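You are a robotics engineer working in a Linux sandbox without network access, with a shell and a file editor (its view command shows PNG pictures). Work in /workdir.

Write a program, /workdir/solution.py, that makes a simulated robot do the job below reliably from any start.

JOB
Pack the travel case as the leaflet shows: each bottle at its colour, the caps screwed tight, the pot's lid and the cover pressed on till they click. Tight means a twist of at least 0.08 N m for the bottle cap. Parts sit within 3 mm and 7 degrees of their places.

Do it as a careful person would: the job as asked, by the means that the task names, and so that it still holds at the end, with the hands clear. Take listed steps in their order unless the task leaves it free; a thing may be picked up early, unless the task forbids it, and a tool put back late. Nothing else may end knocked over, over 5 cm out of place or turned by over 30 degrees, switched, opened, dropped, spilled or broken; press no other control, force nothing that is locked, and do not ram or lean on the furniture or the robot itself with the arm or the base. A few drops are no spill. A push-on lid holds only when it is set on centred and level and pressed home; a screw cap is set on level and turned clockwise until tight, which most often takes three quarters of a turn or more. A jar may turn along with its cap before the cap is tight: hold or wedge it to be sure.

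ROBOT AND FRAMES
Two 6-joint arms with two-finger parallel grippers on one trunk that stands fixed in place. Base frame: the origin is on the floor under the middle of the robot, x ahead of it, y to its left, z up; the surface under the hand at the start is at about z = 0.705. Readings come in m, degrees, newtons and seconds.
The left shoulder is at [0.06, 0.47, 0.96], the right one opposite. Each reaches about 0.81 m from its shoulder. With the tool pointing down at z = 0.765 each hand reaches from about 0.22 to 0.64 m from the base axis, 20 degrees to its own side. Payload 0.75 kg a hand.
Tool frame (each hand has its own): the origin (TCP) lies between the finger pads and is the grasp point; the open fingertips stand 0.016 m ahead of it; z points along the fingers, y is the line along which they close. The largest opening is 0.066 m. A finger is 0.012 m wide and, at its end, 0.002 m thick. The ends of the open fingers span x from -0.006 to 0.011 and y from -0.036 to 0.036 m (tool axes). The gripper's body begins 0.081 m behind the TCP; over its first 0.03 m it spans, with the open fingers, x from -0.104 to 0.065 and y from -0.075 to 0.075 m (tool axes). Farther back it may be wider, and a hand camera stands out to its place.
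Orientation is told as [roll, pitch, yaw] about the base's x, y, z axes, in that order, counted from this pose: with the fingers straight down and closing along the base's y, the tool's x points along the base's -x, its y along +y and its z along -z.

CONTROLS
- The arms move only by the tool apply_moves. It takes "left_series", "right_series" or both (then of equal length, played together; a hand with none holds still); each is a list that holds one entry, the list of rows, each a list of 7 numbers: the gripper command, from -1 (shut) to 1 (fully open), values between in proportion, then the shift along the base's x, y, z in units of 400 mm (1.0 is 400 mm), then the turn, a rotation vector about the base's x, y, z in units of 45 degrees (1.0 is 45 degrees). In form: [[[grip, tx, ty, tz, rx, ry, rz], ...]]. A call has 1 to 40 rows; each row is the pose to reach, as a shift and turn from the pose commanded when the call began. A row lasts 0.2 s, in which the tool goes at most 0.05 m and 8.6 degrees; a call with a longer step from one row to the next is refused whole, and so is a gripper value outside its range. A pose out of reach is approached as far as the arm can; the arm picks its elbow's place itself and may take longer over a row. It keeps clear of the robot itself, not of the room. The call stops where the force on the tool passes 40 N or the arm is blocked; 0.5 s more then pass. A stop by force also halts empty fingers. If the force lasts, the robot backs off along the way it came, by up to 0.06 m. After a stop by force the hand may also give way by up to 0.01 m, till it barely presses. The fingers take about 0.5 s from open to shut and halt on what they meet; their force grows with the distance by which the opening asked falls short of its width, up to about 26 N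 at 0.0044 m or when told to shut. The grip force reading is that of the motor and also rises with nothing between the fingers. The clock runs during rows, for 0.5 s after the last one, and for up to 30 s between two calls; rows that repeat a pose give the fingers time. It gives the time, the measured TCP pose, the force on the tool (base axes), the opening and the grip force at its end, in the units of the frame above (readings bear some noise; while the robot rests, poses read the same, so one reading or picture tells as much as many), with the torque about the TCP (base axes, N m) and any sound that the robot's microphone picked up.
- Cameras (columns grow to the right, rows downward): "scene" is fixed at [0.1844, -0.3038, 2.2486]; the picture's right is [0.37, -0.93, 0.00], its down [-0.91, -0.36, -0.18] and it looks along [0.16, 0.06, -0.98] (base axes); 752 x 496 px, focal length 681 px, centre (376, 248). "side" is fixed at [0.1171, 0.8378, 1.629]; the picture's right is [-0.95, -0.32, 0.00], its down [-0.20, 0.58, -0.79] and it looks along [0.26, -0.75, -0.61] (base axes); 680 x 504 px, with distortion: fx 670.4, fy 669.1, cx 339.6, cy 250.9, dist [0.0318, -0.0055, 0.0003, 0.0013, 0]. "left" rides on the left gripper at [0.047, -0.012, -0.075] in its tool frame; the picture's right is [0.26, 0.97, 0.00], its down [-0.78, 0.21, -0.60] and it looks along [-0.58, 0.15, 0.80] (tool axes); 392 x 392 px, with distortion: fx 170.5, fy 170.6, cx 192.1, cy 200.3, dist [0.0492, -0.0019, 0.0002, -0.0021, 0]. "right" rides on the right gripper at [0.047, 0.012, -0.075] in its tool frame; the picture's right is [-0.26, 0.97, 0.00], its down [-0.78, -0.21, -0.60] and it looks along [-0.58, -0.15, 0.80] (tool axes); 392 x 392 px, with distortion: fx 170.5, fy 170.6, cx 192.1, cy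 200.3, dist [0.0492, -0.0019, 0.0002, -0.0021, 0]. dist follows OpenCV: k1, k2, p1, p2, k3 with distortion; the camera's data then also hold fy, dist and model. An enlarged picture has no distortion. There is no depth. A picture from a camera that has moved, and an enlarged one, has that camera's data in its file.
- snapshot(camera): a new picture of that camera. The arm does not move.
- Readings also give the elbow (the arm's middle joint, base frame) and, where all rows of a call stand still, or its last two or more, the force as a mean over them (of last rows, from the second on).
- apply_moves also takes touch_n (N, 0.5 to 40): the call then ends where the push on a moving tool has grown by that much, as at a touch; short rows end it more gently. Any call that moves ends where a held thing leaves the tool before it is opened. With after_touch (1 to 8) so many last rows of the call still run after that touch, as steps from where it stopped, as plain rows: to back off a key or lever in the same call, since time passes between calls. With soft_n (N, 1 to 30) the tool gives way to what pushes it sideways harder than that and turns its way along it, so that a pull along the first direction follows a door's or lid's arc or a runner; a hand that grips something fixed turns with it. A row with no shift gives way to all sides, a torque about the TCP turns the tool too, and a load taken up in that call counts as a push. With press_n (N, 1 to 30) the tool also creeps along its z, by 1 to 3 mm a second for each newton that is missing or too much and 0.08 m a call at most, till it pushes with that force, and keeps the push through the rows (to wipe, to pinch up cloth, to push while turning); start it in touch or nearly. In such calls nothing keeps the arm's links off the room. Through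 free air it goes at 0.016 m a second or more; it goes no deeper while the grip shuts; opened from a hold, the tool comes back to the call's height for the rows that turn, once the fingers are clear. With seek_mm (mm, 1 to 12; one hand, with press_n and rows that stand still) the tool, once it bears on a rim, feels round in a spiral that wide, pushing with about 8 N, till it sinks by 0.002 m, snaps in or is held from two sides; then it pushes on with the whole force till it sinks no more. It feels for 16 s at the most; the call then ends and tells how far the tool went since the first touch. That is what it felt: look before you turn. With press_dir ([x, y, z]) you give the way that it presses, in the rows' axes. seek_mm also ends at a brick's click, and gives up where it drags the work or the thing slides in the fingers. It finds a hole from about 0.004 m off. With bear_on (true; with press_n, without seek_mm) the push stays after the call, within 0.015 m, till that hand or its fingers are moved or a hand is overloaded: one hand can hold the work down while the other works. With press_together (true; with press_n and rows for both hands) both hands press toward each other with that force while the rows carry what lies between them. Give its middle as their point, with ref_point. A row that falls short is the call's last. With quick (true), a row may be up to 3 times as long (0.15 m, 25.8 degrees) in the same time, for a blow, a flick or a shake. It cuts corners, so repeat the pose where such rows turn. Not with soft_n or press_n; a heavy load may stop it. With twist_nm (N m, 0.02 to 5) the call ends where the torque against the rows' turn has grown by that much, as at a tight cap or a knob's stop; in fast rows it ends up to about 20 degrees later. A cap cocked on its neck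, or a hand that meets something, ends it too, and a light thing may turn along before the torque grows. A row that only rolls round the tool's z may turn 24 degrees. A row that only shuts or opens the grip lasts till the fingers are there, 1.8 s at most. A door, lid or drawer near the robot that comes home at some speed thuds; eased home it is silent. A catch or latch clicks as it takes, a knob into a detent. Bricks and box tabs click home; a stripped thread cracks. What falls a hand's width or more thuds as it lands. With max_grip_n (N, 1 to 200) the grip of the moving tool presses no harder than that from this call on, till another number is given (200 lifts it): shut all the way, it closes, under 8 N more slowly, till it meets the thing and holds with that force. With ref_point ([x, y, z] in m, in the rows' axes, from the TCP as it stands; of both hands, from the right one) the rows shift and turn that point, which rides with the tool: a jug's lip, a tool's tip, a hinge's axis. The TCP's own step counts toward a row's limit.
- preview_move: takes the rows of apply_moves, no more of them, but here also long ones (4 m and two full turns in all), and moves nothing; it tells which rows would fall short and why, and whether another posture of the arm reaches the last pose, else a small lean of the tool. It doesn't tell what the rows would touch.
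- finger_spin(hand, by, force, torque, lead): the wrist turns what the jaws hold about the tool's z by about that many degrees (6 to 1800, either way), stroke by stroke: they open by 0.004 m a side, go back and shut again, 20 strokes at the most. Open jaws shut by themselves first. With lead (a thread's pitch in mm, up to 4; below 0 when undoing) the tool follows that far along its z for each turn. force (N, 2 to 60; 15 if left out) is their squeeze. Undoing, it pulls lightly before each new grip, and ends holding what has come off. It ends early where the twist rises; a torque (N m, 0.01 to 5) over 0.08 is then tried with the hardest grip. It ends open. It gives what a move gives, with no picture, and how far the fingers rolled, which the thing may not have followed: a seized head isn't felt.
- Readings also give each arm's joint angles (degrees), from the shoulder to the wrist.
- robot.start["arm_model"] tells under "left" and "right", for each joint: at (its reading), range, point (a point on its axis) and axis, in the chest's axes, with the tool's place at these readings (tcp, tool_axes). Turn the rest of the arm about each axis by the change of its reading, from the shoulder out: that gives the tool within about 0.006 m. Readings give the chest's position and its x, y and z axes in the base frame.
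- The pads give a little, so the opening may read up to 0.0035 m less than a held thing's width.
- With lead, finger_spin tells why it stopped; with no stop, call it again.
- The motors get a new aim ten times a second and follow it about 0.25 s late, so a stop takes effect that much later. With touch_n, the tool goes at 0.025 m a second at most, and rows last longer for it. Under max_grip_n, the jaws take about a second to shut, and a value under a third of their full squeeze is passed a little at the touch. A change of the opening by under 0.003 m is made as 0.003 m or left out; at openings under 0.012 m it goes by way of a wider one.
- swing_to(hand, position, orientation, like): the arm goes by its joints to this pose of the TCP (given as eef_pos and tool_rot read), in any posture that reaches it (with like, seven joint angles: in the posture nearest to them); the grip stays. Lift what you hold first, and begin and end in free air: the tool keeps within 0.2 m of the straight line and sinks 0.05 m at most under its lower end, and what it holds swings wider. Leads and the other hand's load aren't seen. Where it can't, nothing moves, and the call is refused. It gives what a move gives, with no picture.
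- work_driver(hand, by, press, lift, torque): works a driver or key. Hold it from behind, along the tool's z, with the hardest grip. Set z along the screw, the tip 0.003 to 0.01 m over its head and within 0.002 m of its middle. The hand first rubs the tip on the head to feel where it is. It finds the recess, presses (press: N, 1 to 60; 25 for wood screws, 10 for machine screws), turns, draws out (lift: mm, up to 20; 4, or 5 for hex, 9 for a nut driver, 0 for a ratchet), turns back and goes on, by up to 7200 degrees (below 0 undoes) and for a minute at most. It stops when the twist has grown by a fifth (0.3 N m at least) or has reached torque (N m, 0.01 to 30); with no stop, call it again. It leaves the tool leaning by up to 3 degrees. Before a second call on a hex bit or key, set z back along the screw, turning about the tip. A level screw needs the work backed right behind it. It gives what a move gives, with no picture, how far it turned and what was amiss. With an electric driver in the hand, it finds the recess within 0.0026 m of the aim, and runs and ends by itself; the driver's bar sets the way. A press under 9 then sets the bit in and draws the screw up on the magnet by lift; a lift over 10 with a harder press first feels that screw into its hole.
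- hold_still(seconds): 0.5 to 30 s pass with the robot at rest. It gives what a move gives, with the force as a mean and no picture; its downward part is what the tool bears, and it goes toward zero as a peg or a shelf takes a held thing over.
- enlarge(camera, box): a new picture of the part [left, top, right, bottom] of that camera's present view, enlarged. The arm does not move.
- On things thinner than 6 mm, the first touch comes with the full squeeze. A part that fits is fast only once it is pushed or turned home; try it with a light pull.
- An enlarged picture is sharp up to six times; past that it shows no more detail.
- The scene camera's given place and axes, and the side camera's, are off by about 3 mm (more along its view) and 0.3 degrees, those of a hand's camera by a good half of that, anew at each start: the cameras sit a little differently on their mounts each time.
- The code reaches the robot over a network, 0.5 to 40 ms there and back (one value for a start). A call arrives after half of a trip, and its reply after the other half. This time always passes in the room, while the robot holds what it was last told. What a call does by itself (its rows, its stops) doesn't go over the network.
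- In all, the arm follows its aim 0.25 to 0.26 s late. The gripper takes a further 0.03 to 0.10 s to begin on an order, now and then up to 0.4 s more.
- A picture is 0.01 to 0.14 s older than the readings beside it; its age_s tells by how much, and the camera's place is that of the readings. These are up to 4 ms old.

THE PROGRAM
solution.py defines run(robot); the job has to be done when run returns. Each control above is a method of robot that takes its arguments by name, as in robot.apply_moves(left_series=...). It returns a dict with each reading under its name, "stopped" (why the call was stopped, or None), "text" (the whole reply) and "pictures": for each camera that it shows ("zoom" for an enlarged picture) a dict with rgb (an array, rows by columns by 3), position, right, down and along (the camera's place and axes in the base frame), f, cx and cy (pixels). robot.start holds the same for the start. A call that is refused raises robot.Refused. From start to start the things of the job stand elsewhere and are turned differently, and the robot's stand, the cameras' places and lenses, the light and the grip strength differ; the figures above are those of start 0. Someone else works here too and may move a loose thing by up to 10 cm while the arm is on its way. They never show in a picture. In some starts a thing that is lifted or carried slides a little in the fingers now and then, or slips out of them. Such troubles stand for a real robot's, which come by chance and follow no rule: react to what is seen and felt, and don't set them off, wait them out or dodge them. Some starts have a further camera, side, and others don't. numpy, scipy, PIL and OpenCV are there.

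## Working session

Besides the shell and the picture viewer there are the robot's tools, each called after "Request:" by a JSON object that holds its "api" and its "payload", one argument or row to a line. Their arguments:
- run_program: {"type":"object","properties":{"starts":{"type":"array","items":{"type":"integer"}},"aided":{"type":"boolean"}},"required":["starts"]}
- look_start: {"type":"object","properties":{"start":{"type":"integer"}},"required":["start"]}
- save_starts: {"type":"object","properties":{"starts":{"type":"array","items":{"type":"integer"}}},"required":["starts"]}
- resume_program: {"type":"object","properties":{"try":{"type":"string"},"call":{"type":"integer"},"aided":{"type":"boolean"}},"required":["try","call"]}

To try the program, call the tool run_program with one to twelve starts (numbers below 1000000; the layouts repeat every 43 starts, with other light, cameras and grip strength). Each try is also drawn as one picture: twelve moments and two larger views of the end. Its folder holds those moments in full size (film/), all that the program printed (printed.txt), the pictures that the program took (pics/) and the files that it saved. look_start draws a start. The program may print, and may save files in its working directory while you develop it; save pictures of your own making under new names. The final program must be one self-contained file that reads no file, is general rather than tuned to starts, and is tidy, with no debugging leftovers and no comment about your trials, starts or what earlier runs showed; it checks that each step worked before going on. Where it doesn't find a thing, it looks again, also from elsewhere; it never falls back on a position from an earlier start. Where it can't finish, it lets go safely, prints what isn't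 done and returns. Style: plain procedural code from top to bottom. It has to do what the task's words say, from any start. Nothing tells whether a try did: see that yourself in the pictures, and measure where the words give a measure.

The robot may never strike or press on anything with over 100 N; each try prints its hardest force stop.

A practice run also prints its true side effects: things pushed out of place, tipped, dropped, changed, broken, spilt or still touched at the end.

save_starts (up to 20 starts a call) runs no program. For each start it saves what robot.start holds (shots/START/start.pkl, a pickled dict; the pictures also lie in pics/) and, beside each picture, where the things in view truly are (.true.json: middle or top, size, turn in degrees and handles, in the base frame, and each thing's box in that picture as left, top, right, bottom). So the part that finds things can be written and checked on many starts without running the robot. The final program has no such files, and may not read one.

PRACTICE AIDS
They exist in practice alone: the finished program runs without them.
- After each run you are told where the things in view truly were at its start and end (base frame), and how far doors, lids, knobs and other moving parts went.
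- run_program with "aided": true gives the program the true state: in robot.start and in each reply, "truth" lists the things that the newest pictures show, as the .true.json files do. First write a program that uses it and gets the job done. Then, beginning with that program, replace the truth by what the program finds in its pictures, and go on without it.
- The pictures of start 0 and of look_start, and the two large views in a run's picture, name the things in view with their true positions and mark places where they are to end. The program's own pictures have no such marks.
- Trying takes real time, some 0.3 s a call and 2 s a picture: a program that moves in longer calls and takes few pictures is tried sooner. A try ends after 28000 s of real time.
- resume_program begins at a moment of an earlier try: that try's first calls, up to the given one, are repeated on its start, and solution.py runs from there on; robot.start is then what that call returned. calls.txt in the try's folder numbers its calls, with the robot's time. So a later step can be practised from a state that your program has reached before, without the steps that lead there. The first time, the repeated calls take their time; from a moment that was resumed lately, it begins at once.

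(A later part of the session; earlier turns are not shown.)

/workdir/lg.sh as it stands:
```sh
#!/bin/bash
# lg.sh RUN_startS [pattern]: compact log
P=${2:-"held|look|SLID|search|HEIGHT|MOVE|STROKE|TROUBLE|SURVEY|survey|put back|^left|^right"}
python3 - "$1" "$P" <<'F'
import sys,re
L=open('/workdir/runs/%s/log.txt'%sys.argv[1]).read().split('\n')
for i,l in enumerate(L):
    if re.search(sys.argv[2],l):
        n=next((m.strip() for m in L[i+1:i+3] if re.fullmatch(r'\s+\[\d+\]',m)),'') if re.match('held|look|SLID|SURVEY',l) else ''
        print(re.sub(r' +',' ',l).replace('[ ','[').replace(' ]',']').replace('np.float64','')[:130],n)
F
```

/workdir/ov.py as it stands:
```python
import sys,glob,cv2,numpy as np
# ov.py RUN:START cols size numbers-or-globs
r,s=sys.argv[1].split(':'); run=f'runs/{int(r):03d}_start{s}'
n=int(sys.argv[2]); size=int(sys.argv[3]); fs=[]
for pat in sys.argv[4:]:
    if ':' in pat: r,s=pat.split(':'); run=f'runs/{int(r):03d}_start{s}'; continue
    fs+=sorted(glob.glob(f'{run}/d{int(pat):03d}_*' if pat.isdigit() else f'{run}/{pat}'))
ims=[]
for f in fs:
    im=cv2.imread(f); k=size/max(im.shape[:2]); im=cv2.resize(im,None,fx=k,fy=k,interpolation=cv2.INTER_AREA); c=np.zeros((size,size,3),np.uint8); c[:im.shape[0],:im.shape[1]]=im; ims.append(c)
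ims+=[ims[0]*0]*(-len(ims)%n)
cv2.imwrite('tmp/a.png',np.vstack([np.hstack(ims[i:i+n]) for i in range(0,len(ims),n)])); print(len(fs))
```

Request:
{"api": "run_program", "payload": {
  "starts": [42,121,126,94,97,116,86,87,88,89,90,91],
  "aided": false
}}

```text
start 42: the program ran to its end; ended at 1239 s after 885 calls; force stops 0; side effects: none; picture: runs/037_start42/film.png
truly, at the start (base frame, m): travel case middle [0.46, -0.12, 0.726], turned -90.0 degrees; pink travel bottle middle [0.511, 0.194, 0.721], turned -176.0 degrees; yellow travel bottle middle [0.49, 0.069, 0.75], turned 159.0 degrees; green travel bottle middle [0.428, 0.091, 0.75], turned -57.0 degrees; travel cream pot middle [0.337, -0.163, 0.729], turned 104.0 degrees; guest soap middle [0.38, -0.223, 0.739], turned -54.0 degrees; bottle cap middle [0.3, -0.014, 0.72], turned 157.0 degrees; bottle cap middle [0.333, 0.063, 0.72], turned 144.0 degrees; bottle cap middle [0.343, 0.132, 0.72], turned 136.0 degrees; pot lid middle [0.387, -0.308, 0.717], turned -53.0 degrees; clear case cover middle [0.616, -0.258, 0.739], turned 4.0 degrees; travel kit board middle [0.455, -0.12, 0.708], turned -90.0 degrees
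truly, at the end (base frame, m): travel case middle [0.43, -0.146, 0.726], turned -77.0 degrees; pink travel bottle middle [0.413, -0.068, 0.756], turned -16.0 degrees; yellow travel bottle middle [0.421, -0.106, 0.756], turned 31.0 degrees; green travel bottle middle [0.43, -0.143, 0.756], turned -149.0 degrees; travel cream pot middle [0.44, -0.184, 0.747], turned -169.0 degrees; guest soap middle [0.448, -0.225, 0.749], turned 103.0 degrees; bottle cap middle [0.43, -0.143, 0.792], turned 160.0 degrees; bottle cap middle [0.413, -0.068, 0.792], turned -78.0 degrees; bottle cap middle [0.421, -0.106, 0.792], turned 167.0 degrees; pot lid middle [0.44, -0.184, 0.764], turned 35.0 degrees; clear case cover middle [0.43, -0.146, 0.777], turned -77.0 degrees; travel case leaflet middle [0.454, -0.637, 0.838], turned -109.0 degrees
Setback: out of reach of the right arm
The case is packed.
Unsure: the pink cap is screwed down, but its twist was not felt

start 121: the program ran to its end; ended at 1385 s after 1013 calls; force stops 0; side effects: none; picture: runs/037_start121/film.png
truly, at the start (base frame, m): travel case middle [0.41, -0.12, 0.726], turned -90.0 degrees; pink travel bottle middle [0.439, 0.192, 0.721], turned -1.0 degrees; yellow travel bottle middle [0.485, 0.036, 0.75], turned 67.0 degrees; green travel bottle middle [0.365, 0.195, 0.721], turned 177.0 degrees; travel cream pot middle [0.265, -0.213, 0.729], turned -153.0 degrees; guest soap middle [0.498, -0.059, 0.739], turned 19.0 degrees; bottle cap middle [0.267, 0.02, 0.72], turned 176.0 degrees; bottle cap middle [0.318, 0.04, 0.72], turned -90.0 degrees; bottle cap middle [0.309, 0.103, 0.72], turned -49.0 degrees; pot lid middle [0.295, -0.367, 0.717], turned -67.0 degrees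; clear case cover middle [0.586, -0.212, 0.738], turned 129.0 degrees; travel kit board middle [0.405, -0.12, 0.708], turned -90.0 degrees; travel case leaflet middle [0.413, -0.652, 0.838], turned -108.0 degrees; cotton wipe middle [0.69, -0.333, 0.707], its own corners [[0.649, -0.383, 0.706], [0.714, -0.39, 0.708], [0.731, -0.283, 0.706], [0.666, -0.276, 0.706]], 100% lying open
truly, at the end (base frame, m): travel case middle [0.309, -0.011, 0.726], turned -91.0 degrees; pink travel bottle middle [0.31, 0.068, 0.756], turned 164.0 degrees; yellow travel bottle middle [0.309, 0.03, 0.756], turned -13.0 degrees; green travel bottle middle [0.309, -0.009, 0.756], turned 159.0 degrees; travel cream pot middle [0.309, -0.05, 0.747], turned 146.0 degrees; guest soap middle [0.307, -0.091, 0.749], turned 89.0 degrees; bottle cap middle [0.309, -0.009, 0.792], turned -101.0 degrees; bottle cap middle [0.309, 0.03, 0.792], turned -110.0 degrees; bottle cap middle [0.31, 0.068, 0.792], turned -167.0 degrees; pot lid middle [0.309, -0.05, 0.764], turned -113.0 degrees; clear case cover middle [0.309, -0.011, 0.777], turned 89.0 degrees; travel case leaflet middle [0.413, -0.652, 0.838], turned -108.0 degrees
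Setback: the cap is not in the fingers as it should be
Setback: the right arm was stopped on its way
Setback: the cover is not in the fingers as it should be
The case is packed.

start 126: the program ran to its end; ended at 1400 s after 998 calls; force stops 0; side effects: none; picture: runs/037_start126/film.png
truly, at the start (base frame, m): travel case middle [0.465, -0.017, 0.726], turned -90.0 degrees; pink travel bottle middle [0.562, 0.279, 0.75], turned -20.0 degrees; yellow travel bottle middle [0.537, 0.178, 0.75], turned 163.0 degrees; green travel bottle middle [0.471, 0.253, 0.75], turned 43.0 degrees; travel cream pot middle [0.392, -0.098, 0.729], turned -164.0 degrees; guest soap middle [0.432, -0.198, 0.739], turned -87.0 degrees; bottle cap middle [0.407, 0.095, 0.72], turned 120.0 degrees; bottle cap middle [0.282, 0.193, 0.718], turned 132.0 degrees; bottle cap middle [0.333, 0.26, 0.72], turned 163.0 degrees; pot lid middle [0.329, -0.222, 0.717], turned -105.0 degrees; clear case cover middle [0.613, -0.098, 0.739], turned 127.0 degrees; travel kit board middle [0.447, 0.031, 0.708], turned -90.0 degrees
truly, at the end (base frame, m): travel case middle [0.507, 0.128, 0.726], turned -45.0 degrees; pink travel bottle middle [0.451, 0.184, 0.756], turned 135.0 degrees; yellow travel bottle middle [0.478, 0.157, 0.756], turned -37.0 degrees; green travel bottle middle [0.504, 0.13, 0.756], turned -147.0 degrees; travel cream pot middle [0.534, 0.1, 0.747], turned 76.0 degrees; guest soap middle [0.564, 0.072, 0.749], turned -45.0 degrees; bottle cap middle [0.478, 0.157, 0.792], turned 110.0 degrees; bottle cap middle [0.504, 0.13, 0.792], turned -134.0 degrees; bottle cap middle [0.451, 0.184, 0.792], turned -152.0 degrees; pot lid middle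 [0.534, 0.1, 0.764], turned 90.0 degrees; clear case cover middle [0.507, 0.128, 0.777], turned 135.0 degrees; travel case leaflet middle [0.456, -0.495, 0.838], turned -110.0 degrees
Setback: the soap has not stayed in its place
The case is packed.

start 94: the program ran to its end; ended at 1068 s after 757 calls; force stops 0; side effects: none; picture: runs/037_start94/film.png
truly, at the start (base frame, m): travel case middle [0.459, -0.142, 0.726], turned -2.0 degrees; pink travel bottle middle [0.576, 0.053, 0.75], turned 143.0 degrees; yellow travel bottle middle [0.541, -0.034, 0.75], turned -170.0 degrees; green travel bottle middle [0.446, 0.013, 0.75], turned -89.0 degrees; travel cream pot middle [0.385, -0.247, 0.729], turned 35.0 degrees; guest soap middle [0.316, -0.08, 0.739], turned -113.0 degrees; bottle cap middle [0.371, -0.063, 0.72], turned 90.0 degrees; bottle cap middle [0.367, -0.016, 0.72], turned -88.0 degrees; bottle cap middle [0.305, 0.012, 0.72], turned -61.0 degrees; pot lid middle [0.393, -0.423, 0.717], turned 85.0 degrees; clear case cover middle [0.614, -0.298, 0.739], turned 95.0 degrees; travel kit board middle [0.461, -0.172, 0.708], turned -88.0 degrees; cotton wipe middle [0.74, -0.383, 0.707], its own corners [[0.699, -0.433, 0.706], [0.764, -0.439, 0.708], [0.781, -0.332, 0.706], [0.715, -0.326, 0.707]], 100% lying open; travel case leaflet middle [0.46, -0.691, 0.838], turned -106.0 degrees
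truly, at the end (base frame, m): travel case middle [0.409, -0.031, 0.726], turned -1.0 degrees; pink travel bottle middle [0.33, -0.028, 0.756], turned 127.0 degrees; yellow travel bottle middle [0.368, -0.03, 0.756], turned 95.0 degrees; green travel bottle middle [0.406, -0.031, 0.756], turned 56.0 degrees; travel cream pot middle [0.448, -0.032, 0.747], turned 63.0 degrees; guest soap middle [0.489, -0.032, 0.749], turned 179.0 degrees; bottle cap middle [0.406, -0.031, 0.792], turned 99.0 degrees; bottle cap middle [0.368, -0.03, 0.792], turned -82.0 degrees; bottle cap middle [0.33, -0.028, 0.792], turned -48.0 degrees; pot lid middle [0.448, -0.032, 0.764], turned 99.0 degrees; clear case cover middle [0.409, -0.031, 0.777], turned 179.0 degrees; travel case leaflet middle [0.46, -0.691, 0.838], turned -106.0 degrees
The case is packed.

start 97: the program ran to its end; ended at 1593 s after 1161 calls; force stops 3, the hardest at 43 N; side effects: none; picture: runs/037_start97/film.png
truly, at the start (base frame, m): travel case middle [0.413, -0.035, 0.726], turned -19.0 degrees; pink travel bottle middle [0.543, 0.195, 0.75], turned -90.0 degrees; yellow travel bottle middle [0.546, 0.14, 0.75], turned 154.0 degrees; green travel bottle middle [0.471, 0.217, 0.75], turned 96.0 degrees; travel cream pot middle [0.329, -0.152, 0.729], turned -124.0 degrees; guest soap middle [0.452, 0.104, 0.739], turned 61.0 degrees; bottle cap middle [0.313, 0.073, 0.72], turned -100.0 degrees; bottle cap middle [0.304, 0.156, 0.72], turned -119.0 degrees; bottle cap middle [0.307, 0.219, 0.72], turned 29.0 degrees; pot lid middle [0.362, -0.22, 0.717], turned 179.0 degrees; clear case cover middle [0.62, -0.152, 0.739], turned 98.0 degrees; travel kit board middle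 [0.459, -0.031, 0.708], turned -90.0 degrees; travel case leaflet middle [0.444, -0.539, 0.838], turned -107.0 degrees
truly, at the end (base frame, m): travel case middle [0.41, -0.213, 0.726], turned -22.0 degrees; pink travel bottle middle [0.337, -0.184, 0.756], turned -172.0 degrees; yellow travel bottle middle [0.372, -0.198, 0.756], turned 168.0 degrees; green travel bottle middle [0.407, -0.213, 0.756], turned 46.0 degrees; travel cream pot middle [0.446, -0.228, 0.747], turned 47.0 degrees; guest soap middle [0.485, -0.242, 0.749], turned -22.0 degrees; bottle cap middle [0.337, -0.184, 0.792], turned 35.0 degrees; bottle cap middle [0.372, -0.198, 0.792], turned -83.0 degrees; bottle cap middle [0.407, -0.213, 0.792], turned 108.0 degrees; pot lid middle [0.446, -0.228, 0.764], turned -84.0 degrees; clear case cover middle [0.41, -0.213, 0.777], turned -22.0 degrees; travel case leaflet middle [0.444, -0.539, 0.838], turned -107.0 degrees
Setback: the cap is not in the fingers as it should be
The case is packed.
Unsure: the pink cap is screwed down, but its twist was not felt

start 116: the program ran to its end; ended at 1294 s after 929 calls; force stops 0; side effects: none; picture: runs/037_start116/film.png
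truly, at the start (base frame, m): travel case middle [0.46, -0.07, 0.726], turned -90.0 degrees; pink travel bottle middle [0.517, 0.143, 0.75], turned -122.0 degrees; yellow travel bottle middle [0.587, 0.039, 0.75], turned -107.0 degrees; green travel bottle middle [0.455, 0.182, 0.75], turned 95.0 degrees; travel cream pot middle [0.342, -0.177, 0.729], turned -31.0 degrees; guest soap middle [0.375, 0.036, 0.739], turned 18.0 degrees; bottle cap middle [0.326, -0.039, 0.72], turned 115.0 degrees; bottle cap middle [0.332, 0.08, 0.72], turned -168.0 degrees; bottle cap middle [0.401, 0.155, 0.72], turned 169.0 degrees; pot lid middle [0.304, -0.297, 0.717], turned 150.0 degrees; clear case cover middle [0.616, -0.215, 0.739], turned -1.0 degrees; travel kit board middle [0.455, -0.07, 0.708], turned -90.0 degrees
truly, at the end (base frame, m): travel case middle [0.435, -0.105, 0.726], turned -66.0 degrees; pink travel bottle middle [0.403, -0.033, 0.756], turned 24.0 degrees; yellow travel bottle middle [0.418, -0.068, 0.756], turned 156.0 degrees; green travel bottle middle [0.434, -0.103, 0.756], turned -65.0 degrees; travel cream pot middle [0.451, -0.141, 0.747], turned 97.0 degrees; guest soap middle [0.469, -0.178, 0.749], turned 114.0 degrees; bottle cap middle [0.418, -0.068, 0.792], turned 162.0 degrees; bottle cap middle [0.434, -0.103, 0.792], turned -53.0 degrees; bottle cap middle [0.403, -0.033, 0.792], turned 46.0 degrees; pot lid middle [0.451, -0.141, 0.764], turned -111.0 degrees; clear case cover middle [0.435, -0.105, 0.777], turned 114.0 degrees; travel case leaflet middle [0.45, -0.585, 0.838], turned -107.0 degrees
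The case is packed.

start 86: the program ran to its end; ended at 1287 s after 952 calls; force stops 0; side effects: none; picture: runs/037_start86/film.png
truly, at the start (base frame, m): travel case middle [0.476, -0.11, 0.726], turned -89.0 degrees; pink travel bottle middle [0.582, 0.14, 0.75], turned 28.0 degrees; yellow travel bottle middle [0.563, 0.016, 0.75], turned 125.0 degrees; green travel bottle middle [0.457, 0.083, 0.75], turned -79.0 degrees; travel cream pot middle [0.341, -0.267, 0.729], turned 75.0 degrees; guest soap middle [0.491, -0.366, 0.739], turned -51.0 degrees; bottle cap middle [0.395, -0.095, 0.72], turned -28.0 degrees; bottle cap middle [0.325, 0.05, 0.72], turned -52.0 degrees; bottle cap middle [0.319, 0.117, 0.72], turned -178.0 degrees; pot lid middle [0.399, -0.344, 0.717], turned 69.0 degrees; clear case cover middle [0.612, -0.145, 0.739], turned 103.0 degrees; travel kit board middle [0.471, -0.11, 0.708], turned -89.0 degrees; travel case leaflet middle [0.462, -0.652, 0.838], turned -107.0 degrees; cotton wipe middle [0.74, -0.333, 0.707], its own corners [[0.699, -0.383, 0.706], [0.764, -0.39, 0.708], [0.78, -0.283, 0.706], [0.715, -0.276, 0.707]], 100% lying open
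truly, at the end (base frame, m): travel case middle [0.403, -0.261, 0.726], turned -52.0 degrees; pink travel bottle middle [0.354, -0.199, 0.756], turned -89.0 degrees; yellow travel bottle middle [0.377, -0.229, 0.756], turned 65.0 degrees; green travel bottle middle [0.401, -0.258, 0.756], turned 146.0 degrees; travel cream pot middle [0.426, -0.292, 0.747], turned 160.0 degrees; guest soap middle [0.451, -0.324, 0.749], turned 128.0 degrees; bottle cap middle [0.377, -0.229, 0.792], turned -22.0 degrees; bottle cap middle [0.354, -0.199, 0.792], turned -111.0 degrees; bottle cap middle [0.401, -0.258, 0.792], turned 69.0 degrees; pot lid middle [0.426, -0.292, 0.764], turned 19.0 degrees; clear case cover middle [0.403, -0.261, 0.777], turned -52.0 degrees; travel case leaflet middle [0.462, -0.652, 0.838], turned -107.0 degrees
Setback: the yellow cap lies otherwise than planned
Setback: the fingers met something on their way to the cover
The case is packed.

start 87: the program ran to its end; ended at 1514 s after 1247 calls; force stops 0; side effects: none; picture: runs/037_start87/film.png
truly, at the start (base frame, m): travel case middle [0.41, -0.07, 0.726], turned -90.0 degrees; pink travel bottle middle [0.518, 0.254, 0.721], turned 178.0 degrees; yellow travel bottle middle [0.495, 0.059, 0.75], turned -124.0 degrees; green travel bottle middle [0.443, 0.249, 0.721], turned -3.0 degrees; travel cream pot middle [0.275, -0.132, 0.729], turned -117.0 degrees; guest soap middle [0.479, -0.108, 0.739], turned -98.0 degrees; bottle cap middle [0.305, -0.038, 0.72], turned 26.0 degrees; bottle cap middle [0.246, 0.117, 0.72], turned 136.0 degrees; bottle cap middle [0.363, 0.133, 0.72], turned 82.0 degrees; pot lid middle [0.296, -0.319, 0.717], turned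 -138.0 degrees; clear case cover middle [0.508, -0.245, 0.739], turned -98.0 degrees; travel kit board middle [0.405, -0.07, 0.708], turned -90.0 degrees; travel case leaflet middle [0.392, -0.602, 0.838], turned -107.0 degrees; cotton wipe middle [0.69, -0.283, 0.707], its own corners [[0.649, -0.333, 0.706], [0.714, -0.34, 0.708], [0.73, -0.233, 0.706], [0.665, -0.226, 0.707]], 100% lying open
truly, at the end (base frame, m): travel case middle [0.4, -0.071, 0.726], turned -91.0 degrees; pink travel bottle middle [0.401, 0.008, 0.756], turned 44.0 degrees; yellow travel bottle middle [0.401, -0.031, 0.756], turned 68.0 degrees; green travel bottle middle [0.399, -0.068, 0.756], turned 16.0 degrees; travel cream pot middle [0.399, -0.11, 0.747], turned -177.0 degrees; guest soap middle [0.4, -0.151, 0.749], turned 89.0 degrees; bottle cap middle [0.401, 0.008, 0.792], turned -123.0 degrees; bottle cap middle [0.399, -0.068, 0.792], turned -21.0 degrees; bottle cap middle [0.401, -0.031, 0.792], turned 97.0 degrees; pot lid middle [0.399, -0.11, 0.764], turned -94.0 degrees; clear case cover middle [0.4, -0.071, 0.777], turned 89.0 degrees; travel case leaflet middle [0.392, -0.602, 0.838], turned -107.0 degrees
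Setback: no way was found to the next thing
Setback: no way was found to the next thing
Setback: no way was found to the next thing
Setback: no way was found to the next thing
Setback: the green bottle lies otherwise than planned
Setback: the cap is not in the fingers as it should be
The case is packed.

start 88: the program ran to its end; ended at 1136 s after 828 calls; force stops 0; side effects: none; picture: runs/037_start88/film.png
truly, at the start (base frame, m): travel case middle [0.419, -0.097, 0.726], turned 77.0 degrees; pink travel bottle middle [0.524, 0.127, 0.75], turned 123.0 degrees; yellow travel bottle middle [0.438, 0.053, 0.75], turned -101.0 degrees; green travel bottle middle [0.378, 0.09, 0.75], turned -123.0 degrees; travel cream pot middle [0.324, -0.163, 0.729], turned -105.0 degrees; guest soap middle [0.335, -0.099, 0.739], turned 72.0 degrees; bottle cap middle [0.278, -0.063, 0.72], turned 21.0 degrees; bottle cap middle [0.326, -0.014, 0.72], turned -100.0 degrees; bottle cap middle [0.324, 0.102, 0.72], turned -96.0 degrees; pot lid middle [0.36, -0.326, 0.717], turned -67.0 degrees; clear case cover middle [0.523, -0.205, 0.759], turned -90.0 degrees; travel case leaflet middle [0.411, -0.596, 0.838], turned -108.0 degrees; travel kit board middle [0.405, -0.07, 0.708], turned -90.0 degrees; cotton wipe middle [0.69, -0.283, 0.707], its own corners [[0.649, -0.333, 0.706], [0.714, -0.34, 0.708], [0.73, -0.233, 0.706], [0.665, -0.226, 0.707]], 100% lying open; cotton wipe middle [0.726, -0.403, 0.726], its own corners [[0.73, -0.446, 0.724], [0.763, -0.388, 0.724], [0.764, -0.385, 0.726], [0.732, -0.443, 0.727]], 57% lying open; cotton wipe middle [0.722, -0.401, 0.721], its own corners [[0.717, -0.359, 0.721], [0.685, -0.417, 0.72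], [0.684, -0.419, 0.722], [0.716, -0.361, 0.724]], 57% lying open
truly, at the end (base frame, m): travel case middle [0.411, -0.104, 0.726], turned 75.0 degrees; pink travel bottle middle [0.39, -0.18, 0.756], turned 71.0 degrees; yellow travel bottle middle [0.4, -0.143, 0.756], turned 35.0 degrees; green travel bottle middle [0.41, -0.107, 0.756], turned 152.0 degrees; travel cream pot middle [0.42, -0.067, 0.747], turned -60.0 degrees; guest soap middle [0.43, -0.027, 0.749], turned 75.0 degrees; bottle cap middle [0.41, -0.107, 0.792], turned 27.0 degrees; bottle cap middle [0.39, -0.18, 0.792], turned -147.0 degrees; bottle cap middle [0.4, -0.143, 0.792], turned -111.0 degrees; pot lid middle [0.42, -0.067, 0.764], turned 24.0 degrees; clear case cover middle [0.411, -0.104, 0.777], turned 75.0 degrees; travel case leaflet middle [0.411, -0.596, 0.838], turned -108.0 degrees
The case is packed.

start 89: the program ran to its end; ended at 1194 s after 865 calls; force stops 0; side effects: none; picture: runs/037_start89/film.png
truly, at the start (base frame, m): travel case middle [0.474, -0.034, 0.726], turned -90.0 degrees; pink travel bottle middle [0.614, 0.223, 0.75], turned 14.0 degrees; yellow travel bottle middle [0.534, 0.083, 0.75], turned -81.0 degrees; green travel bottle middle [0.467, 0.17, 0.75], turned -164.0 degrees; travel cream pot middle [0.315, -0.196, 0.729], turned -140.0 degrees; guest soap middle [0.401, -0.164, 0.739], turned -111.0 degrees; bottle cap middle [0.373, 0.008, 0.72], turned 113.0 degrees; bottle cap middle [0.338, 0.126, 0.72], turned 130.0 degrees; bottle cap middle [0.448, 0.233, 0.718], turned -173.0 degrees; pot lid middle [0.409, -0.275, 0.717], turned -90.0 degrees; clear case cover middle [0.594, -0.097, 0.739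], turned -72.0 degrees; travel kit board middle [0.469, -0.034, 0.708], turned -90.0 degrees; travel case leaflet middle [0.458, -0.548, 0.838], turned -106.0 degrees
truly, at the end (base frame, m): travel case middle [0.447, -0.115, 0.726], turned -44.0 degrees; pink travel bottle middle [0.391, -0.06, 0.756], turned -117.0 degrees; yellow travel bottle middle [0.418, -0.087, 0.756], turned -167.0 degrees; green travel bottle middle [0.445, -0.113, 0.756], turned -93.0 degrees; travel cream pot middle [0.475, -0.143, 0.747], turned 145.0 degrees; guest soap middle [0.505, -0.17, 0.749], turned 136.0 degrees; bottle cap middle [0.445, -0.113, 0.792], turned 149.0 degrees; bottle cap middle [0.391, -0.06, 0.792], turned 102.0 degrees; bottle cap middle [0.418, -0.087, 0.792], turned 47.0 degrees; pot lid middle [0.475, -0.143, 0.764], turned 16.0 degrees; clear case cover middle [0.447, -0.115, 0.777], turned 136.0 degrees; travel case leaflet middle [0.458, -0.548, 0.838], turned -106.0 degrees
The case is packed.

start 90: the program ran to its end; ended at 1114 s after 825 calls; force stops 0; side effects: none; picture: runs/037_start90/film.png
truly, at the start (base frame, m): travel case middle [0.473, -0.116, 0.726], turned -91.0 degrees; pink travel bottle middle [0.583, 0.086, 0.75], turned 1.0 degrees; yellow travel bottle middle [0.549, 0.013, 0.75], turned -115.0 degrees; green travel bottle middle [0.482, 0.091, 0.75], turned -101.0 degrees; travel cream pot middle [0.337, -0.263, 0.729], turned -64.0 degrees; guest soap middle [0.552, -0.112, 0.739], turned 179.0 degrees; bottle cap middle [0.323, -0.092, 0.72], turned 42.0 degrees; bottle cap middle [0.326, -0.03, 0.72], turned 47.0 degrees; bottle cap middle [0.33, 0.152, 0.718], turned -63.0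 degrees; pot lid middle [0.316, -0.335, 0.717], turned 19.0 degrees; clear case cover middle [0.613, -0.22, 0.739], turned -82.0 degrees; travel kit board middle [0.468, -0.116, 0.708], turned -91.0 degrees; travel case leaflet middle [0.465, -0.63, 0.838], turned -111.0 degrees; cotton wipe middle [0.74, -0.333, 0.707], its own corners [[0.699, -0.383, 0.706], [0.764, -0.39, 0.708], [0.78, -0.283, 0.706], [0.715, -0.276, 0.707]], 100% lying open
truly, at the end (base frame, m): travel case middle [0.464, -0.12, 0.726], turned -46.0 degrees; pink travel bottle middle [0.41, -0.064, 0.756], turned -129.0 degrees; yellow travel bottle middle [0.436, -0.091, 0.756], turned -61.0 degrees; green travel bottle middle [0.463, -0.118, 0.756], turned -70.0 degrees; travel cream pot middle [0.491, -0.148, 0.747], turned 40.0 degrees; guest soap middle [0.52, -0.177, 0.749], turned 135.0 degrees; bottle cap middle [0.41, -0.064, 0.792], turned -30.0 degrees; bottle cap middle [0.436, -0.091, 0.792], turned 51.0 degrees; bottle cap middle [0.463, -0.118, 0.792], turned -152.0 degrees; pot lid middle [0.491, -0.148, 0.764], turned 76.0 degrees; clear case cover middle [0.464, -0.12, 0.777], turned 134.0 degrees; travel case leaflet middle [0.465, -0.63, 0.838], turned -111.0 degrees
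Setback: the cap is not in the fingers as it should be
The case is packed.

start 91: the program ran to its end; ended at 1204 s after 844 calls; force stops 0; side effects: none; picture: runs/037_start91/film.png
truly, at the start (base frame, m): travel case middle [0.409, 0.054, 0.726], turned -92.0 degrees; pink travel bottle middle [0.472, 0.282, 0.75], turned -65.0 degrees; yellow travel bottle middle [0.509, 0.203, 0.75], turned 26.0 degrees; green travel bottle middle [0.364, 0.224, 0.75], turned 73.0 degrees; travel cream pot middle [0.268, 0.024, 0.729], turned -130.0 degrees; guest soap middle [0.346, -0.175, 0.739], turned -120.0 degrees; bottle cap middle [0.273, 0.078, 0.72], turned 1.0 degrees; bottle cap middle [0.298, 0.202, 0.72], turned 61.0 degrees; bottle cap middle [0.273, 0.26, 0.72], turned 27.0 degrees; pot lid middle [0.267, -0.145, 0.717], turned 42.0 degrees; clear case cover middle [0.517, -0.085, 0.759], turned -92.0 degrees; travel kit board middle [0.404, 0.055, 0.708], turned -92.0 degrees; travel case leaflet middle [0.392, -0.458, 0.838], turned -110.0 degrees
truly, at the end (base frame, m): travel case middle [0.4, 0.061, 0.726], turned -93.0 degrees; pink travel bottle middle [0.405, 0.141, 0.756], turned -160.0 degrees; yellow travel bottle middle [0.402, 0.102, 0.756], turned -84.0 degrees; green travel bottle middle [0.4, 0.064, 0.756], turned -135.0 degrees; travel cream pot middle [0.397, 0.022, 0.747], turned -59.0 degrees; guest soap middle [0.396, -0.018, 0.749], turned -94.0 degrees; bottle cap middle [0.4, 0.064, 0.792], turned 96.0 degrees; bottle cap middle [0.402, 0.102, 0.792], turned 154.0 degrees; bottle cap middle [0.405, 0.141, 0.792], turned -82.0 degrees; pot lid middle [0.397, 0.022, 0.764], turned -36.0 degrees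; clear case cover middle [0.4, 0.061, 0.777], turned -93.0 degrees; travel case leaflet middle [0.392, -0.458, 0.838], turned -110.0 degrees
Setback: the pink cap is not where it was
The case is packed.
Unsure: the yellow cap is screwed down, but its twist was not felt
Unsure: the pink cap is screwed down, but its twist was not felt
```

```bash
cd /workdir; ./lg.sh 037_start97 'MOVE|TROUBLE|HEIGHT|SLID|HALT|STROKE|SURVEY \[.+\]' | cut -c1-200 | head -70; grep -n "HALT" runs/037_start97/log.txt | cut -c1-600
```

```text
MOVE pink bottle left True 0.032 t111 
HEIGHT pink bottle [0. 0. 0.] 0.0 -0.4 [0.7 -1.2] 
MOVE yellow bottle left True 0.032 t169 
HEIGHT yellow bottle [0. 0. 0.] 0.0 -1.2 [0.3 -0.2] 
MOVE green bottle left True 0.032 t229 
HEIGHT green bottle [0. 0. 0.] 0.0 -1.0 [1.3 -0.9] 
MOVE pink cap left True 0.025 t286 
HEIGHT pink cap [0. 0. 0.] 0.0 5.8 [0.5 -0.3] 
STROKE 0 5 h3.6 False 
STROKE 1 5 h0.9 False 
STROKE 2 13 h-0.4 False 
STROKE 3 16 h-1.2 False 
SLID [-1.3 -0.1 -7.2] [0. -0.2 0.] 1.00 [40]
STROKE 4 19 h-0.5 False 
MOVE yellow cap left True 0.025 t482 
HEIGHT yellow cap [0. 0. 0.] 0.0 5.3 [-0. -0.4] 
STROKE 0 5 h3.6 False 
STROKE 1 5 h1.1 False 
STROKE 2 13 h-1.0 False 
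STROKE 3 16 h-1.5 False 
SLID [1.3 -0. -6.7] [-0.1 -0.4 0.] 0.99 [59]
STROKE 4 19 h-0.4 True 
MOVE green cap left False 0.025 t664 
MOVE green cap right True 0.025 t715 
HEIGHT green cap [0. 0. 0.] 0.0 5.7 [-0.2 1.9] 
STROKE 0 5 h3.8 False 
STROKE 1 5 h1.3 False 
STROKE 2 13 h0.4 True 
SLID [-2. -0. -7.5] [-0.1 4.7 -0.] 0.98 [80]
STROKE 3 16 h-0.5 False 
TROUBLE the cap is not in the fingers as it should be 
SLID [2.1 -0.2 -15.] [-0.1 -4.1 -0.] 0.99 [81]
SURVEY ['green cap'] [82]
MOVE green cap right True 0.025 t903 
SLID [-2.7 0. -9.5] [1.1 2.8 -0.] 1.00 [88]
HEIGHT green cap [0. 0. 0.] 0.0 23.2 [-0.8 0.3] 
HALT 1 [48.5 54.7 54.4 -2.2 72.7 -89.6] [51.6 51.3 54.2 0.3 73.4 -89.2] ['stops so far: 1, the hardest at 43 N', 'stopped in row 1 
HEIGHT green cap [0. 0. 0.] 0.0 21.2 [-5.6 4.4] 
HEIGHT green cap [1.3 -0. 0.] 0.0 20.6 [0.3 1.9] 
HALT 1 [49.6 54.4 54.8 -0. 72.9 -90.3] [50.9 51.6 53.6 1. 73.7 -89.7] ['stops so far: 2, the hardest at 43 N', 'stopped in row 1 ( 
HEIGHT green cap [0. 1.3 -0.] 0.0 21.1 [-0.5 2.] 
HEIGHT green cap [-1.3 0. -0.] 0.0 19.4 [-3.8 1.5] 
HALT 1 [48.4 54. 55.9 -0.5 73.7 -90.1] [50.5 51.2 54.6 1.2 73.3 -89.9] ['stops so far: 3, the hardest at 43 N', 'stopped in row 1  
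HEIGHT green cap [-0. -1.3 0.] 0.0 3.4 [0.8 0.1] 
STROKE 0 5 h-0.5 False 
STROKE 1 5 h0.6 True 
STROKE 2 13 h-0.6 True 
STROKE 3 16 h-0.7 True 
MOVE pot right True 0.038 t1126 
HEIGHT pot [0. 0. 0.] 0.0 -1.2 [0.5 1.1] 
MOVE lid right True 0.038 t1184 
HEIGHT lid [0. 0. 0.] 0.0 2.2 [0.6 0.7] 
MOVE soap left False 0.036 t1244 
MOVE soap right True 0.036 t1286 
HEIGHT soap [0. 0. 0.] 0.0 -0.4 [0.8 1.] 
MOVE case right False 0.0485 t1341 
MOVE cover right False 0.002 t1392 
SLID [-6.1 -0.1 8.] [0.5 -4.7 0.] 0.90 [143]
MOVE cover left False 0.05 t1466 
MOVE cover right True 0.014 t1514 
HEIGHT cover [0. 0. 0.] 0.0 3.3 [2.7 -0.4] 
464:HALT 1 [ 48.5  54.7  54.4  -2.2  72.7 -89.6] [ 51.6  51.3  54.2   0.3  73.4 -89.2] ['stops so far: 1, the hardest at 43 N', 'stopped in row 1 (right hand): the force on the tool passed its limit at 43 N (the readings are from after the stop); the commanded pose is now the measured one']
474:HALT 1 [ 49.6  54.4  54.8  -0.   72.9 -90.3] [ 50.9  51.6  53.6   1.   73.7 -89.7] ['stops so far: 2, the hardest at 43 N', 'stopped in row 1 (right hand): the force on the tool passed its limit at 42 N (the readings are from after the stop); the commanded pose is now the measured one']
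486:HALT 1 [ 48.4  54.   55.9  -0.5  73.7 -90.1] [ 50.5  51.2  54.6   1.2  73.3 -89.9] ['stops so far: 3, the hardest at 43 N', 'stopped in row 1 (right hand): the force on the tool passed its limit at 40 N (the readings are from after the stop); the commanded pose is now the measured one']
```

```bash
cd /workdir && ./lg.sh 037_start87 'MOVE|TROUBLE|SLID|HALT|STATE round|SURVEY \[.+\]' | cut -c1-200 | head -70
```

```text
SURVEY ['green bottle'] [1]
STATE round 157 
MOVE pink bottle left True 0.032 t158 
SURVEY ['green bottle'] [9]
STATE round 248 
MOVE yellow bottle left True 0.032 t249 
SURVEY ['green bottle'] [17]
STATE round 337 
TROUBLE no way was found to the next thing 
SURVEY ['green bottle'] [18]
STATE round 385 
TROUBLE no way was found to the next thing 
SURVEY ['green bottle'] [19]
STATE round 433 
TROUBLE no way was found to the next thing 
SURVEY ['green bottle'] [20]
STATE round 482 
TROUBLE no way was found to the next thing 
SURVEY ['green bottle'] [21]
STATE round 501 
MOVE green bottle left False 0.032 t452 
TROUBLE the green bottle lies otherwise than planned 
STATE round 512 
MOVE green bottle left False 0.032 t470 
STATE round 545 
MOVE green bottle right True 0.032 t516 
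STATE round 595 
MOVE pink cap left True 0.025 t580 
STATE round 706 
MOVE yellow cap left False 0.025 t750 
TROUBLE the cap is not in the fingers as it should be 
SURVEY ['yellow cap'] [56]
STATE round 728 
MOVE green cap left False 0.025 t776 
STATE round 758 
MOVE green cap right True 0.025 t824 
STATE round 866 
MOVE case right False 0.0485 t980 
STATE round 897 
MOVE yellow cap left False 0.025 t1028 
STATE round 928 
MOVE yellow cap right True 0.025 t1070 
STATE round 1025 
MOVE pot right True 0.038 t1225 
STATE round 1071 
MOVE lid right True 0.038 t1286 
STATE round 1118 
MOVE soap right True 0.036 t1338 
STATE round 1165 
MOVE cover right False 0.05 t1394 
STATE round 1191 
MOVE cover right True 0.014 t1443 
```

```bash
cd /workdir && ./lg.sh 037_start97 '.' | sed -n '/STROKE 2 13 h0.4 True/,/HEIGHT green cap \[0. 0. 0.\] 0.0 21.2/p' | grep -v '^ *\[[0-9]*\] *$' | cut -c1-140 | head -70; python3 ov.py 37:97 4 330 79 80 81 82 83 84 85 88
```

```text
STROKE 2 13 h0.4 True 
 back t840 z96.8 [0. -0.5 0.4] [-0.3 0.2 -0.1] Fz-2 Mz0.02 w31.2  
 shut t841 z97.1 [0. -0.7 0.1] [-0.4 0.2 -0.1] Fz-0 Mz0.01 w24.0  
held cap [0.7 -0.1 0.4] [0.7 -0.1 0.] 1.00 [79]
 push t844 z95.1 [0.8 -0.3 0.] [-0.3 0.2 -0.2] Fz18 Mz-0.01 w24.0  
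 t144/0.60 t859 z88.6 [0.8 1.1 6.5] [0.7 -0.2 -0.8] Fz15 Mz0.19 w23.5  
held cap [-3.3 -0.1 -1.8] [2.4 -0.8 -0.1] 0.48 [80]
SLID [-2. -0. -7.5] [-0.1 4.7 -0.] 0.98 [80]
STROKE 3 16 h-0.5 False 
 back t875 z97.1 [-0.3 0.3 -0.8] [-0.1 0.1 0.1] Fz-4 Mz-0.02 w30.5  
 shut t876 z97.3 [-0.3 0.3 -1.] [-0.1 0.1 0.1] Fz-0 Mz0.00 w30.5  
TROUBLE the cap is not in the fingers as it should be 
held cap [-2.8 -0. -1.2] [0.1 -0.9 0.1] 0.30 [81]
SLID [2.1 -0.2 -15.] [-0.1 -4.1 -0.] 0.99 [81]
 low14 t887 z89.1 [0. -0.5 -1.6] [0.1 0.1 -0.2] Fz2 Mz-0.01 w30.5  
 low9 t888 z84.7 [-0.3 0.1 -1.7] [0.1 0.1 -0.2] Fz3 Mz0.00 w30.5  
 low5 t889 z82.6 [-0.1 -0.2 -4.1] [-0. 0.2 -0.2] Fz8 Mz-0.01 w30.5  
 low0 t890 z82.5 [-0.5 -0.7 -8.5] [-0.2 0.4 -0.2] Fz12 Mz0.01 w30.5  
 open t892 z87.0 [-0.7 -0.8 -4.5] [0.1 0.3 -0.2] Fz-3 Mz0.01 w39.5  
 survey green cap 0.00 [0. 0. 0.] 
SURVEY ['green cap'] [82]
 guess cap 0.65 0.52 [256.7 -6.9 717.4] -0.1 
 guess cap 0.64 0.50 [256.9 -281.2 717.9] -0.09 
 guess cap 0.63 0.59 [255.7 210.4 717.5] -0.0 
 guess cap 0.60 0.40 [256. -306.3 717.6] -0.0 
 guess cap 0.59 0.20 [254.1 -281.8 714.] 1.0 
 guess cap 0.59 0.38 [255.9 -24.6 717.6] -0.0 
 guess cap 0.59 0.31 [253.6 -7.4 714.] 1.0 
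 guess cap 0.59 0.57 [255.4 178.3 717.6] 0.0 
 guess cap 1.00 0.97 [411.5 -37.2 799.2] 1.0 
STATE round 642 
PLAN cap 7.1 [('r', 0, 41, -3)] 21 0.0 
MOVE green cap right True 0.025 t903 
look green cap [-0.4 1.6 -3.5] [3.5 -0.5 1.1] 0.90 [83]
 at t926 z101.8 [-1.7 -1.2 -2.6] [-0.1 0.2 -0.1] Fz1 Mz-0.01 w43.5  
 shut t927 z102.2 [-2.5 -1.4 -3.] [-0.2 0.3 -0.1] Fz3 Mz0.00 w24.0  
 lifted t929 z147.2 [-0.9 1.4 4.8] [0.2 0. 0.1] Fz-6 Mz0.03 w24.0  
held cap [-0.3 0.1 1.5] [-1.1 -1.1 0.] 1.00 [84]
held cap [-0.1 -0. 0.1] [-0.1 -0.2 0.] 1.00 [85]
look case [-1.9 -1.6 -0.7] [0. 0. -0.8] 0.77 [86]
look green bottle [-0.5 1.9 0.1] [-0. 0. 0.] 0.19 [87]
 offer t944 z117.6 [0.4 0.2 -0.4] [-0.7 0.9 0.1] Fz19 Mz0.01 w24.0  
 low8 t945 z116.9 [0.2 0.2 -2.5] [-0.7 0.9 0.2] Fz21 Mz0.02 w24.0  
 low6 t947 z115.9 [-0.1 1. -4.2] [-0.7 0.7 -0.1] Fz21 Mz-0.03 w23.5  
 low3 t949 z113.9 [-0.8 0.9 -5.] [-0.7 0.5 -0.] Fz20 Mz0.02 w23.5  
held cap [-1.2 0. -0.6] [-1.7 -0.8 0.1] 0.16 [88]
SLID [-2.7 0. -9.5] [1.1 2.8 -0.] 1.00 [88]
HEIGHT green cap [0. 0. 0.] 0.0 23.2 [-0.8 0.3] 
held cap [-0.2 -0. -0.3] [0.5 0. 0.] 0.96 [89]
look case [1.3 -0.5 1.2] [-0. -0. 0.3] 0.76 [90]
look green bottle [1.1 2.5 0.1] [0. -0. -0.] 0.60 [91]
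 offer t964 z107.0 [12.5 -6.8 1.5] [-1.6 -0.5 -0.9] Fz23 Mz0.04 w24.0  
 low8 t964 z106.2 [13.3 -7.3 -0.5] [-1.6 -0.6 -0.8] Fz26 Mz0.01 w24.0  
 low6 t967 z107.0 [9.2 -6.5 -4.] [-0.9 0.3 -0.3] Fz37 Mz-0.11 w23.8  
HALT 1 [48.5 54.7 54.4 -2.2 72.7 -89.6] [51.6 51.3 54.2 0.3 73.4 -89.2] ['stops so far: 1, the hardest at 43 N', 'stopped in row 1 
 low3 t970 z110.8 [1.6 -4.3 -10.5] [-0.8 0.7 0.1] Fz14 Mz-0.05 w23.8  
held cap [-2.8 -0. -1.9] [0.2 -0. 0.] 1.00 [92]
HEIGHT green cap [0. 0. 0.] 0.0 21.2 [-5.6 4.4] 
8
```

View /workdir/tmp/a.png

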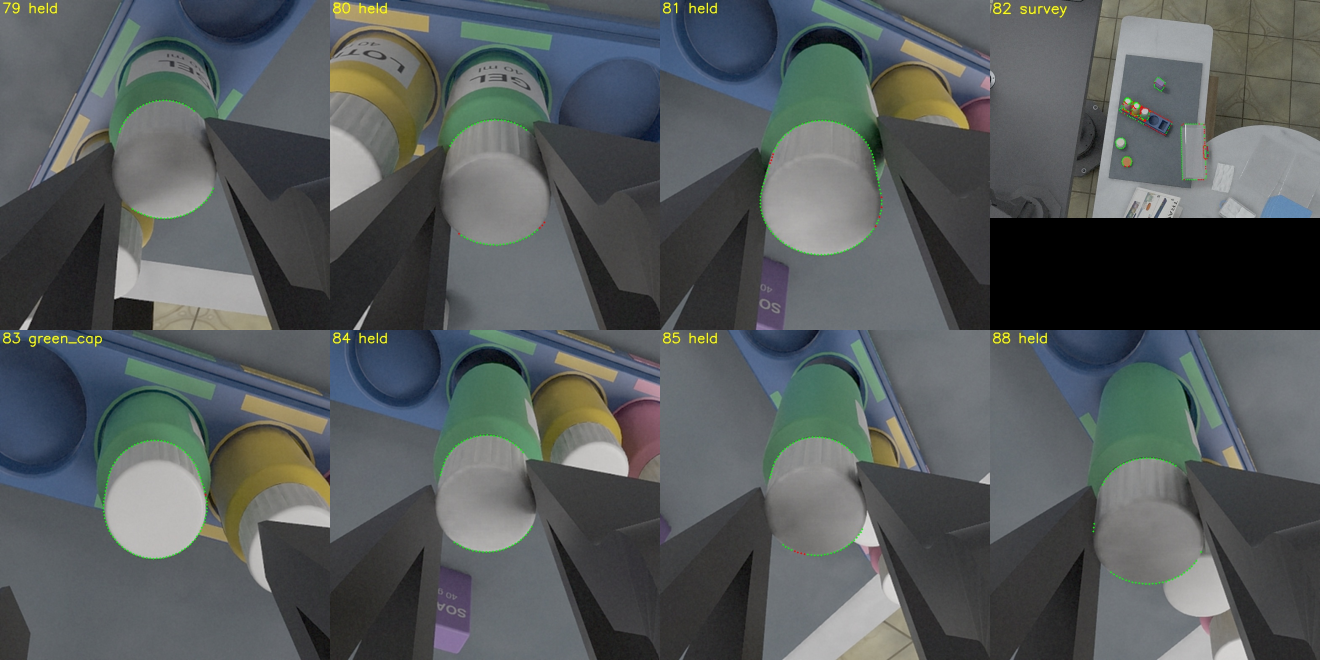

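```bash
cd /workdir && ./lg.sh 037_start87 '.' | sed -n '/STATE round 433/,/MOVE green bottle right/p' | grep -v '^ *\[[0-9]*\] *$' | grep -v " low" | cut -c1-140 | head -60; python3 ov.py 37:87 2 660 20 22
```

```text
STATE round 433 
TROUBLE no way was found to the next thing 
SURVEY ['green bottle'] [20]
 guess bottle 0.37 0.42 [439.6 244. 721.] 0.0 
 guess bottle 0.37 0.22 [449.8 223. 744.] 1.0 
 guess bottle 0.36 0.38 [439.8 245.9 721.] 0.0 
 guess bottle 0.34 0.15 [450. 223.3 744.] 1.0 
 guess bottle 0.32 0.12 [452.3 268.2 744.] 1.0 
 guess bottle 0.29 0.06 [460.8 223.4 721.] -0.0 
 guess bottle 0.28 0.06 [449.5 231.7 721.] 0.0 
 guess bottle 0.28 0.06 [449.6 246.1 721.] -0.0 
 guess bottle 0.40 0.19 [450. 223.1 744.] 1.0 
 guess bottle 0.35 0.08 [453.9 267.8 744.] 1.0 
 guess bottle 0.35 0.43 [439.9 248.9 721.] 0.0 
 guess bottle 0.33 0.48 [439.5 242. 721.] 0.0 
 guess bottle 0.27 0.05 [451.4 231.6 721.] 0.0 
 guess bottle 0.26 -0.00 [452.4 231.6 721.] 0.0 
 guess bottle 0.23 0.04 [420.4 240.5 721.] 0.0 
 guess bottle 0.18 0.10 [447.9 -60.3 749.9] 1.0 
 guess bottle 0.15 0.04 [363.5 -49.6 750.] 1.0 
 guess bottle 0.14 -0.03 [373.1 -53.7 727.] 0.0 
 guess bottle 0.35 0.16 [411.9 232.2 743.9] 1.0 
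 guess bottle 0.27 0.04 [418.4 238.4 721.1] -0.0 
 guess bottle 0.26 0.03 [417.4 226.2 721.1] 0.0 
 guess bottle 0.39 0.14 [437.8 230. 743.9] 1.0 
 guess bottle 0.31 0.33 [439.3 245.9 720.9] 0.0 
 guess bottle 0.30 0.20 [435.9 229.2 744.] 1.0 
 guess bottle 0.29 0.41 [439.1 242.5 721.] 0.0 
 guess bottle 0.22 0.12 [427.2 229.9 720.6] -0.0 
 guess bottle 0.22 0.01 [425.3 220.7 721.] 0.0 
 guess bottle 0.21 -0.00 [426.5 218.7 721.] 0.0 
 guess bottle 0.21 0.15 [437.9 218.2 720.9] -0.0 
STATE round 482 
TROUBLE no way was found to the next thing 
SURVEY ['green bottle'] [21]
 guess bottle 0.37 0.48 [439.5 241.9 721.] 0.0 
 guess bottle 0.36 0.21 [449.8 223.1 744.] 1.0 
 guess bottle 0.35 0.37 [439.8 245.9 721.] 0.0 
 guess bottle 0.33 0.21 [450. 223.2 744.] 1.0 
 guess bottle 0.32 0.12 [451.7 268.4 744.] 1.0 
 guess bottle 0.30 0.06 [461. 224.1 721.] 0.0 
 guess bottle 0.28 0.04 [450.1 245.6 721.] 0.0 
 guess bottle 0.28 0.05 [451.4 231.8 721.] 0.0 
 guess bottle 0.41 0.23 [450. 223.2 744.] 1.0 
 guess bottle 0.35 0.09 [454.2 267.7 744.] 1.0 
 guess bottle 0.35 0.42 [439.9 248.9 721.] 0.0 
 guess bottle 0.32 0.50 [439.5 241.9 721.] 0.0 
 guess bottle 0.27 0.00 [449.8 230.2 721.] 0.0 
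 guess bottle 0.26 0.07 [427. 231.2 721.] -0.0 
 guess bottle 0.23 0.03 [419.2 240.2 721.] 0.0 
 guess bottle 0.23 0.11 [447.7 -60.3 750.] 1.0 
STATE round 501 
PLAN bottle 9.4 [('l', 5, 28, 6), ('r', 12, 41, -6)] 24 0.0 
MOVE green bottle left False 0.032 t452 
look green bottle [-0. -1.3 -1.3] [-0. -0. -0.4] 0.52 [22]
 guess bottle 0.41 0.61 [440.4 256.7 720.4] -0.0 
 guess bottle 0.36 0.14 [430.8 228.1 744.] 1.0 
 guess bottle 0.34 0.44 [439.7 242.7 720.7] 0.0 
searched green bottle ((0.6053146853146854), array([0.9, 14.7, -0.6])) 
TROUBLE the green bottle lies otherwise than planned 
2
```

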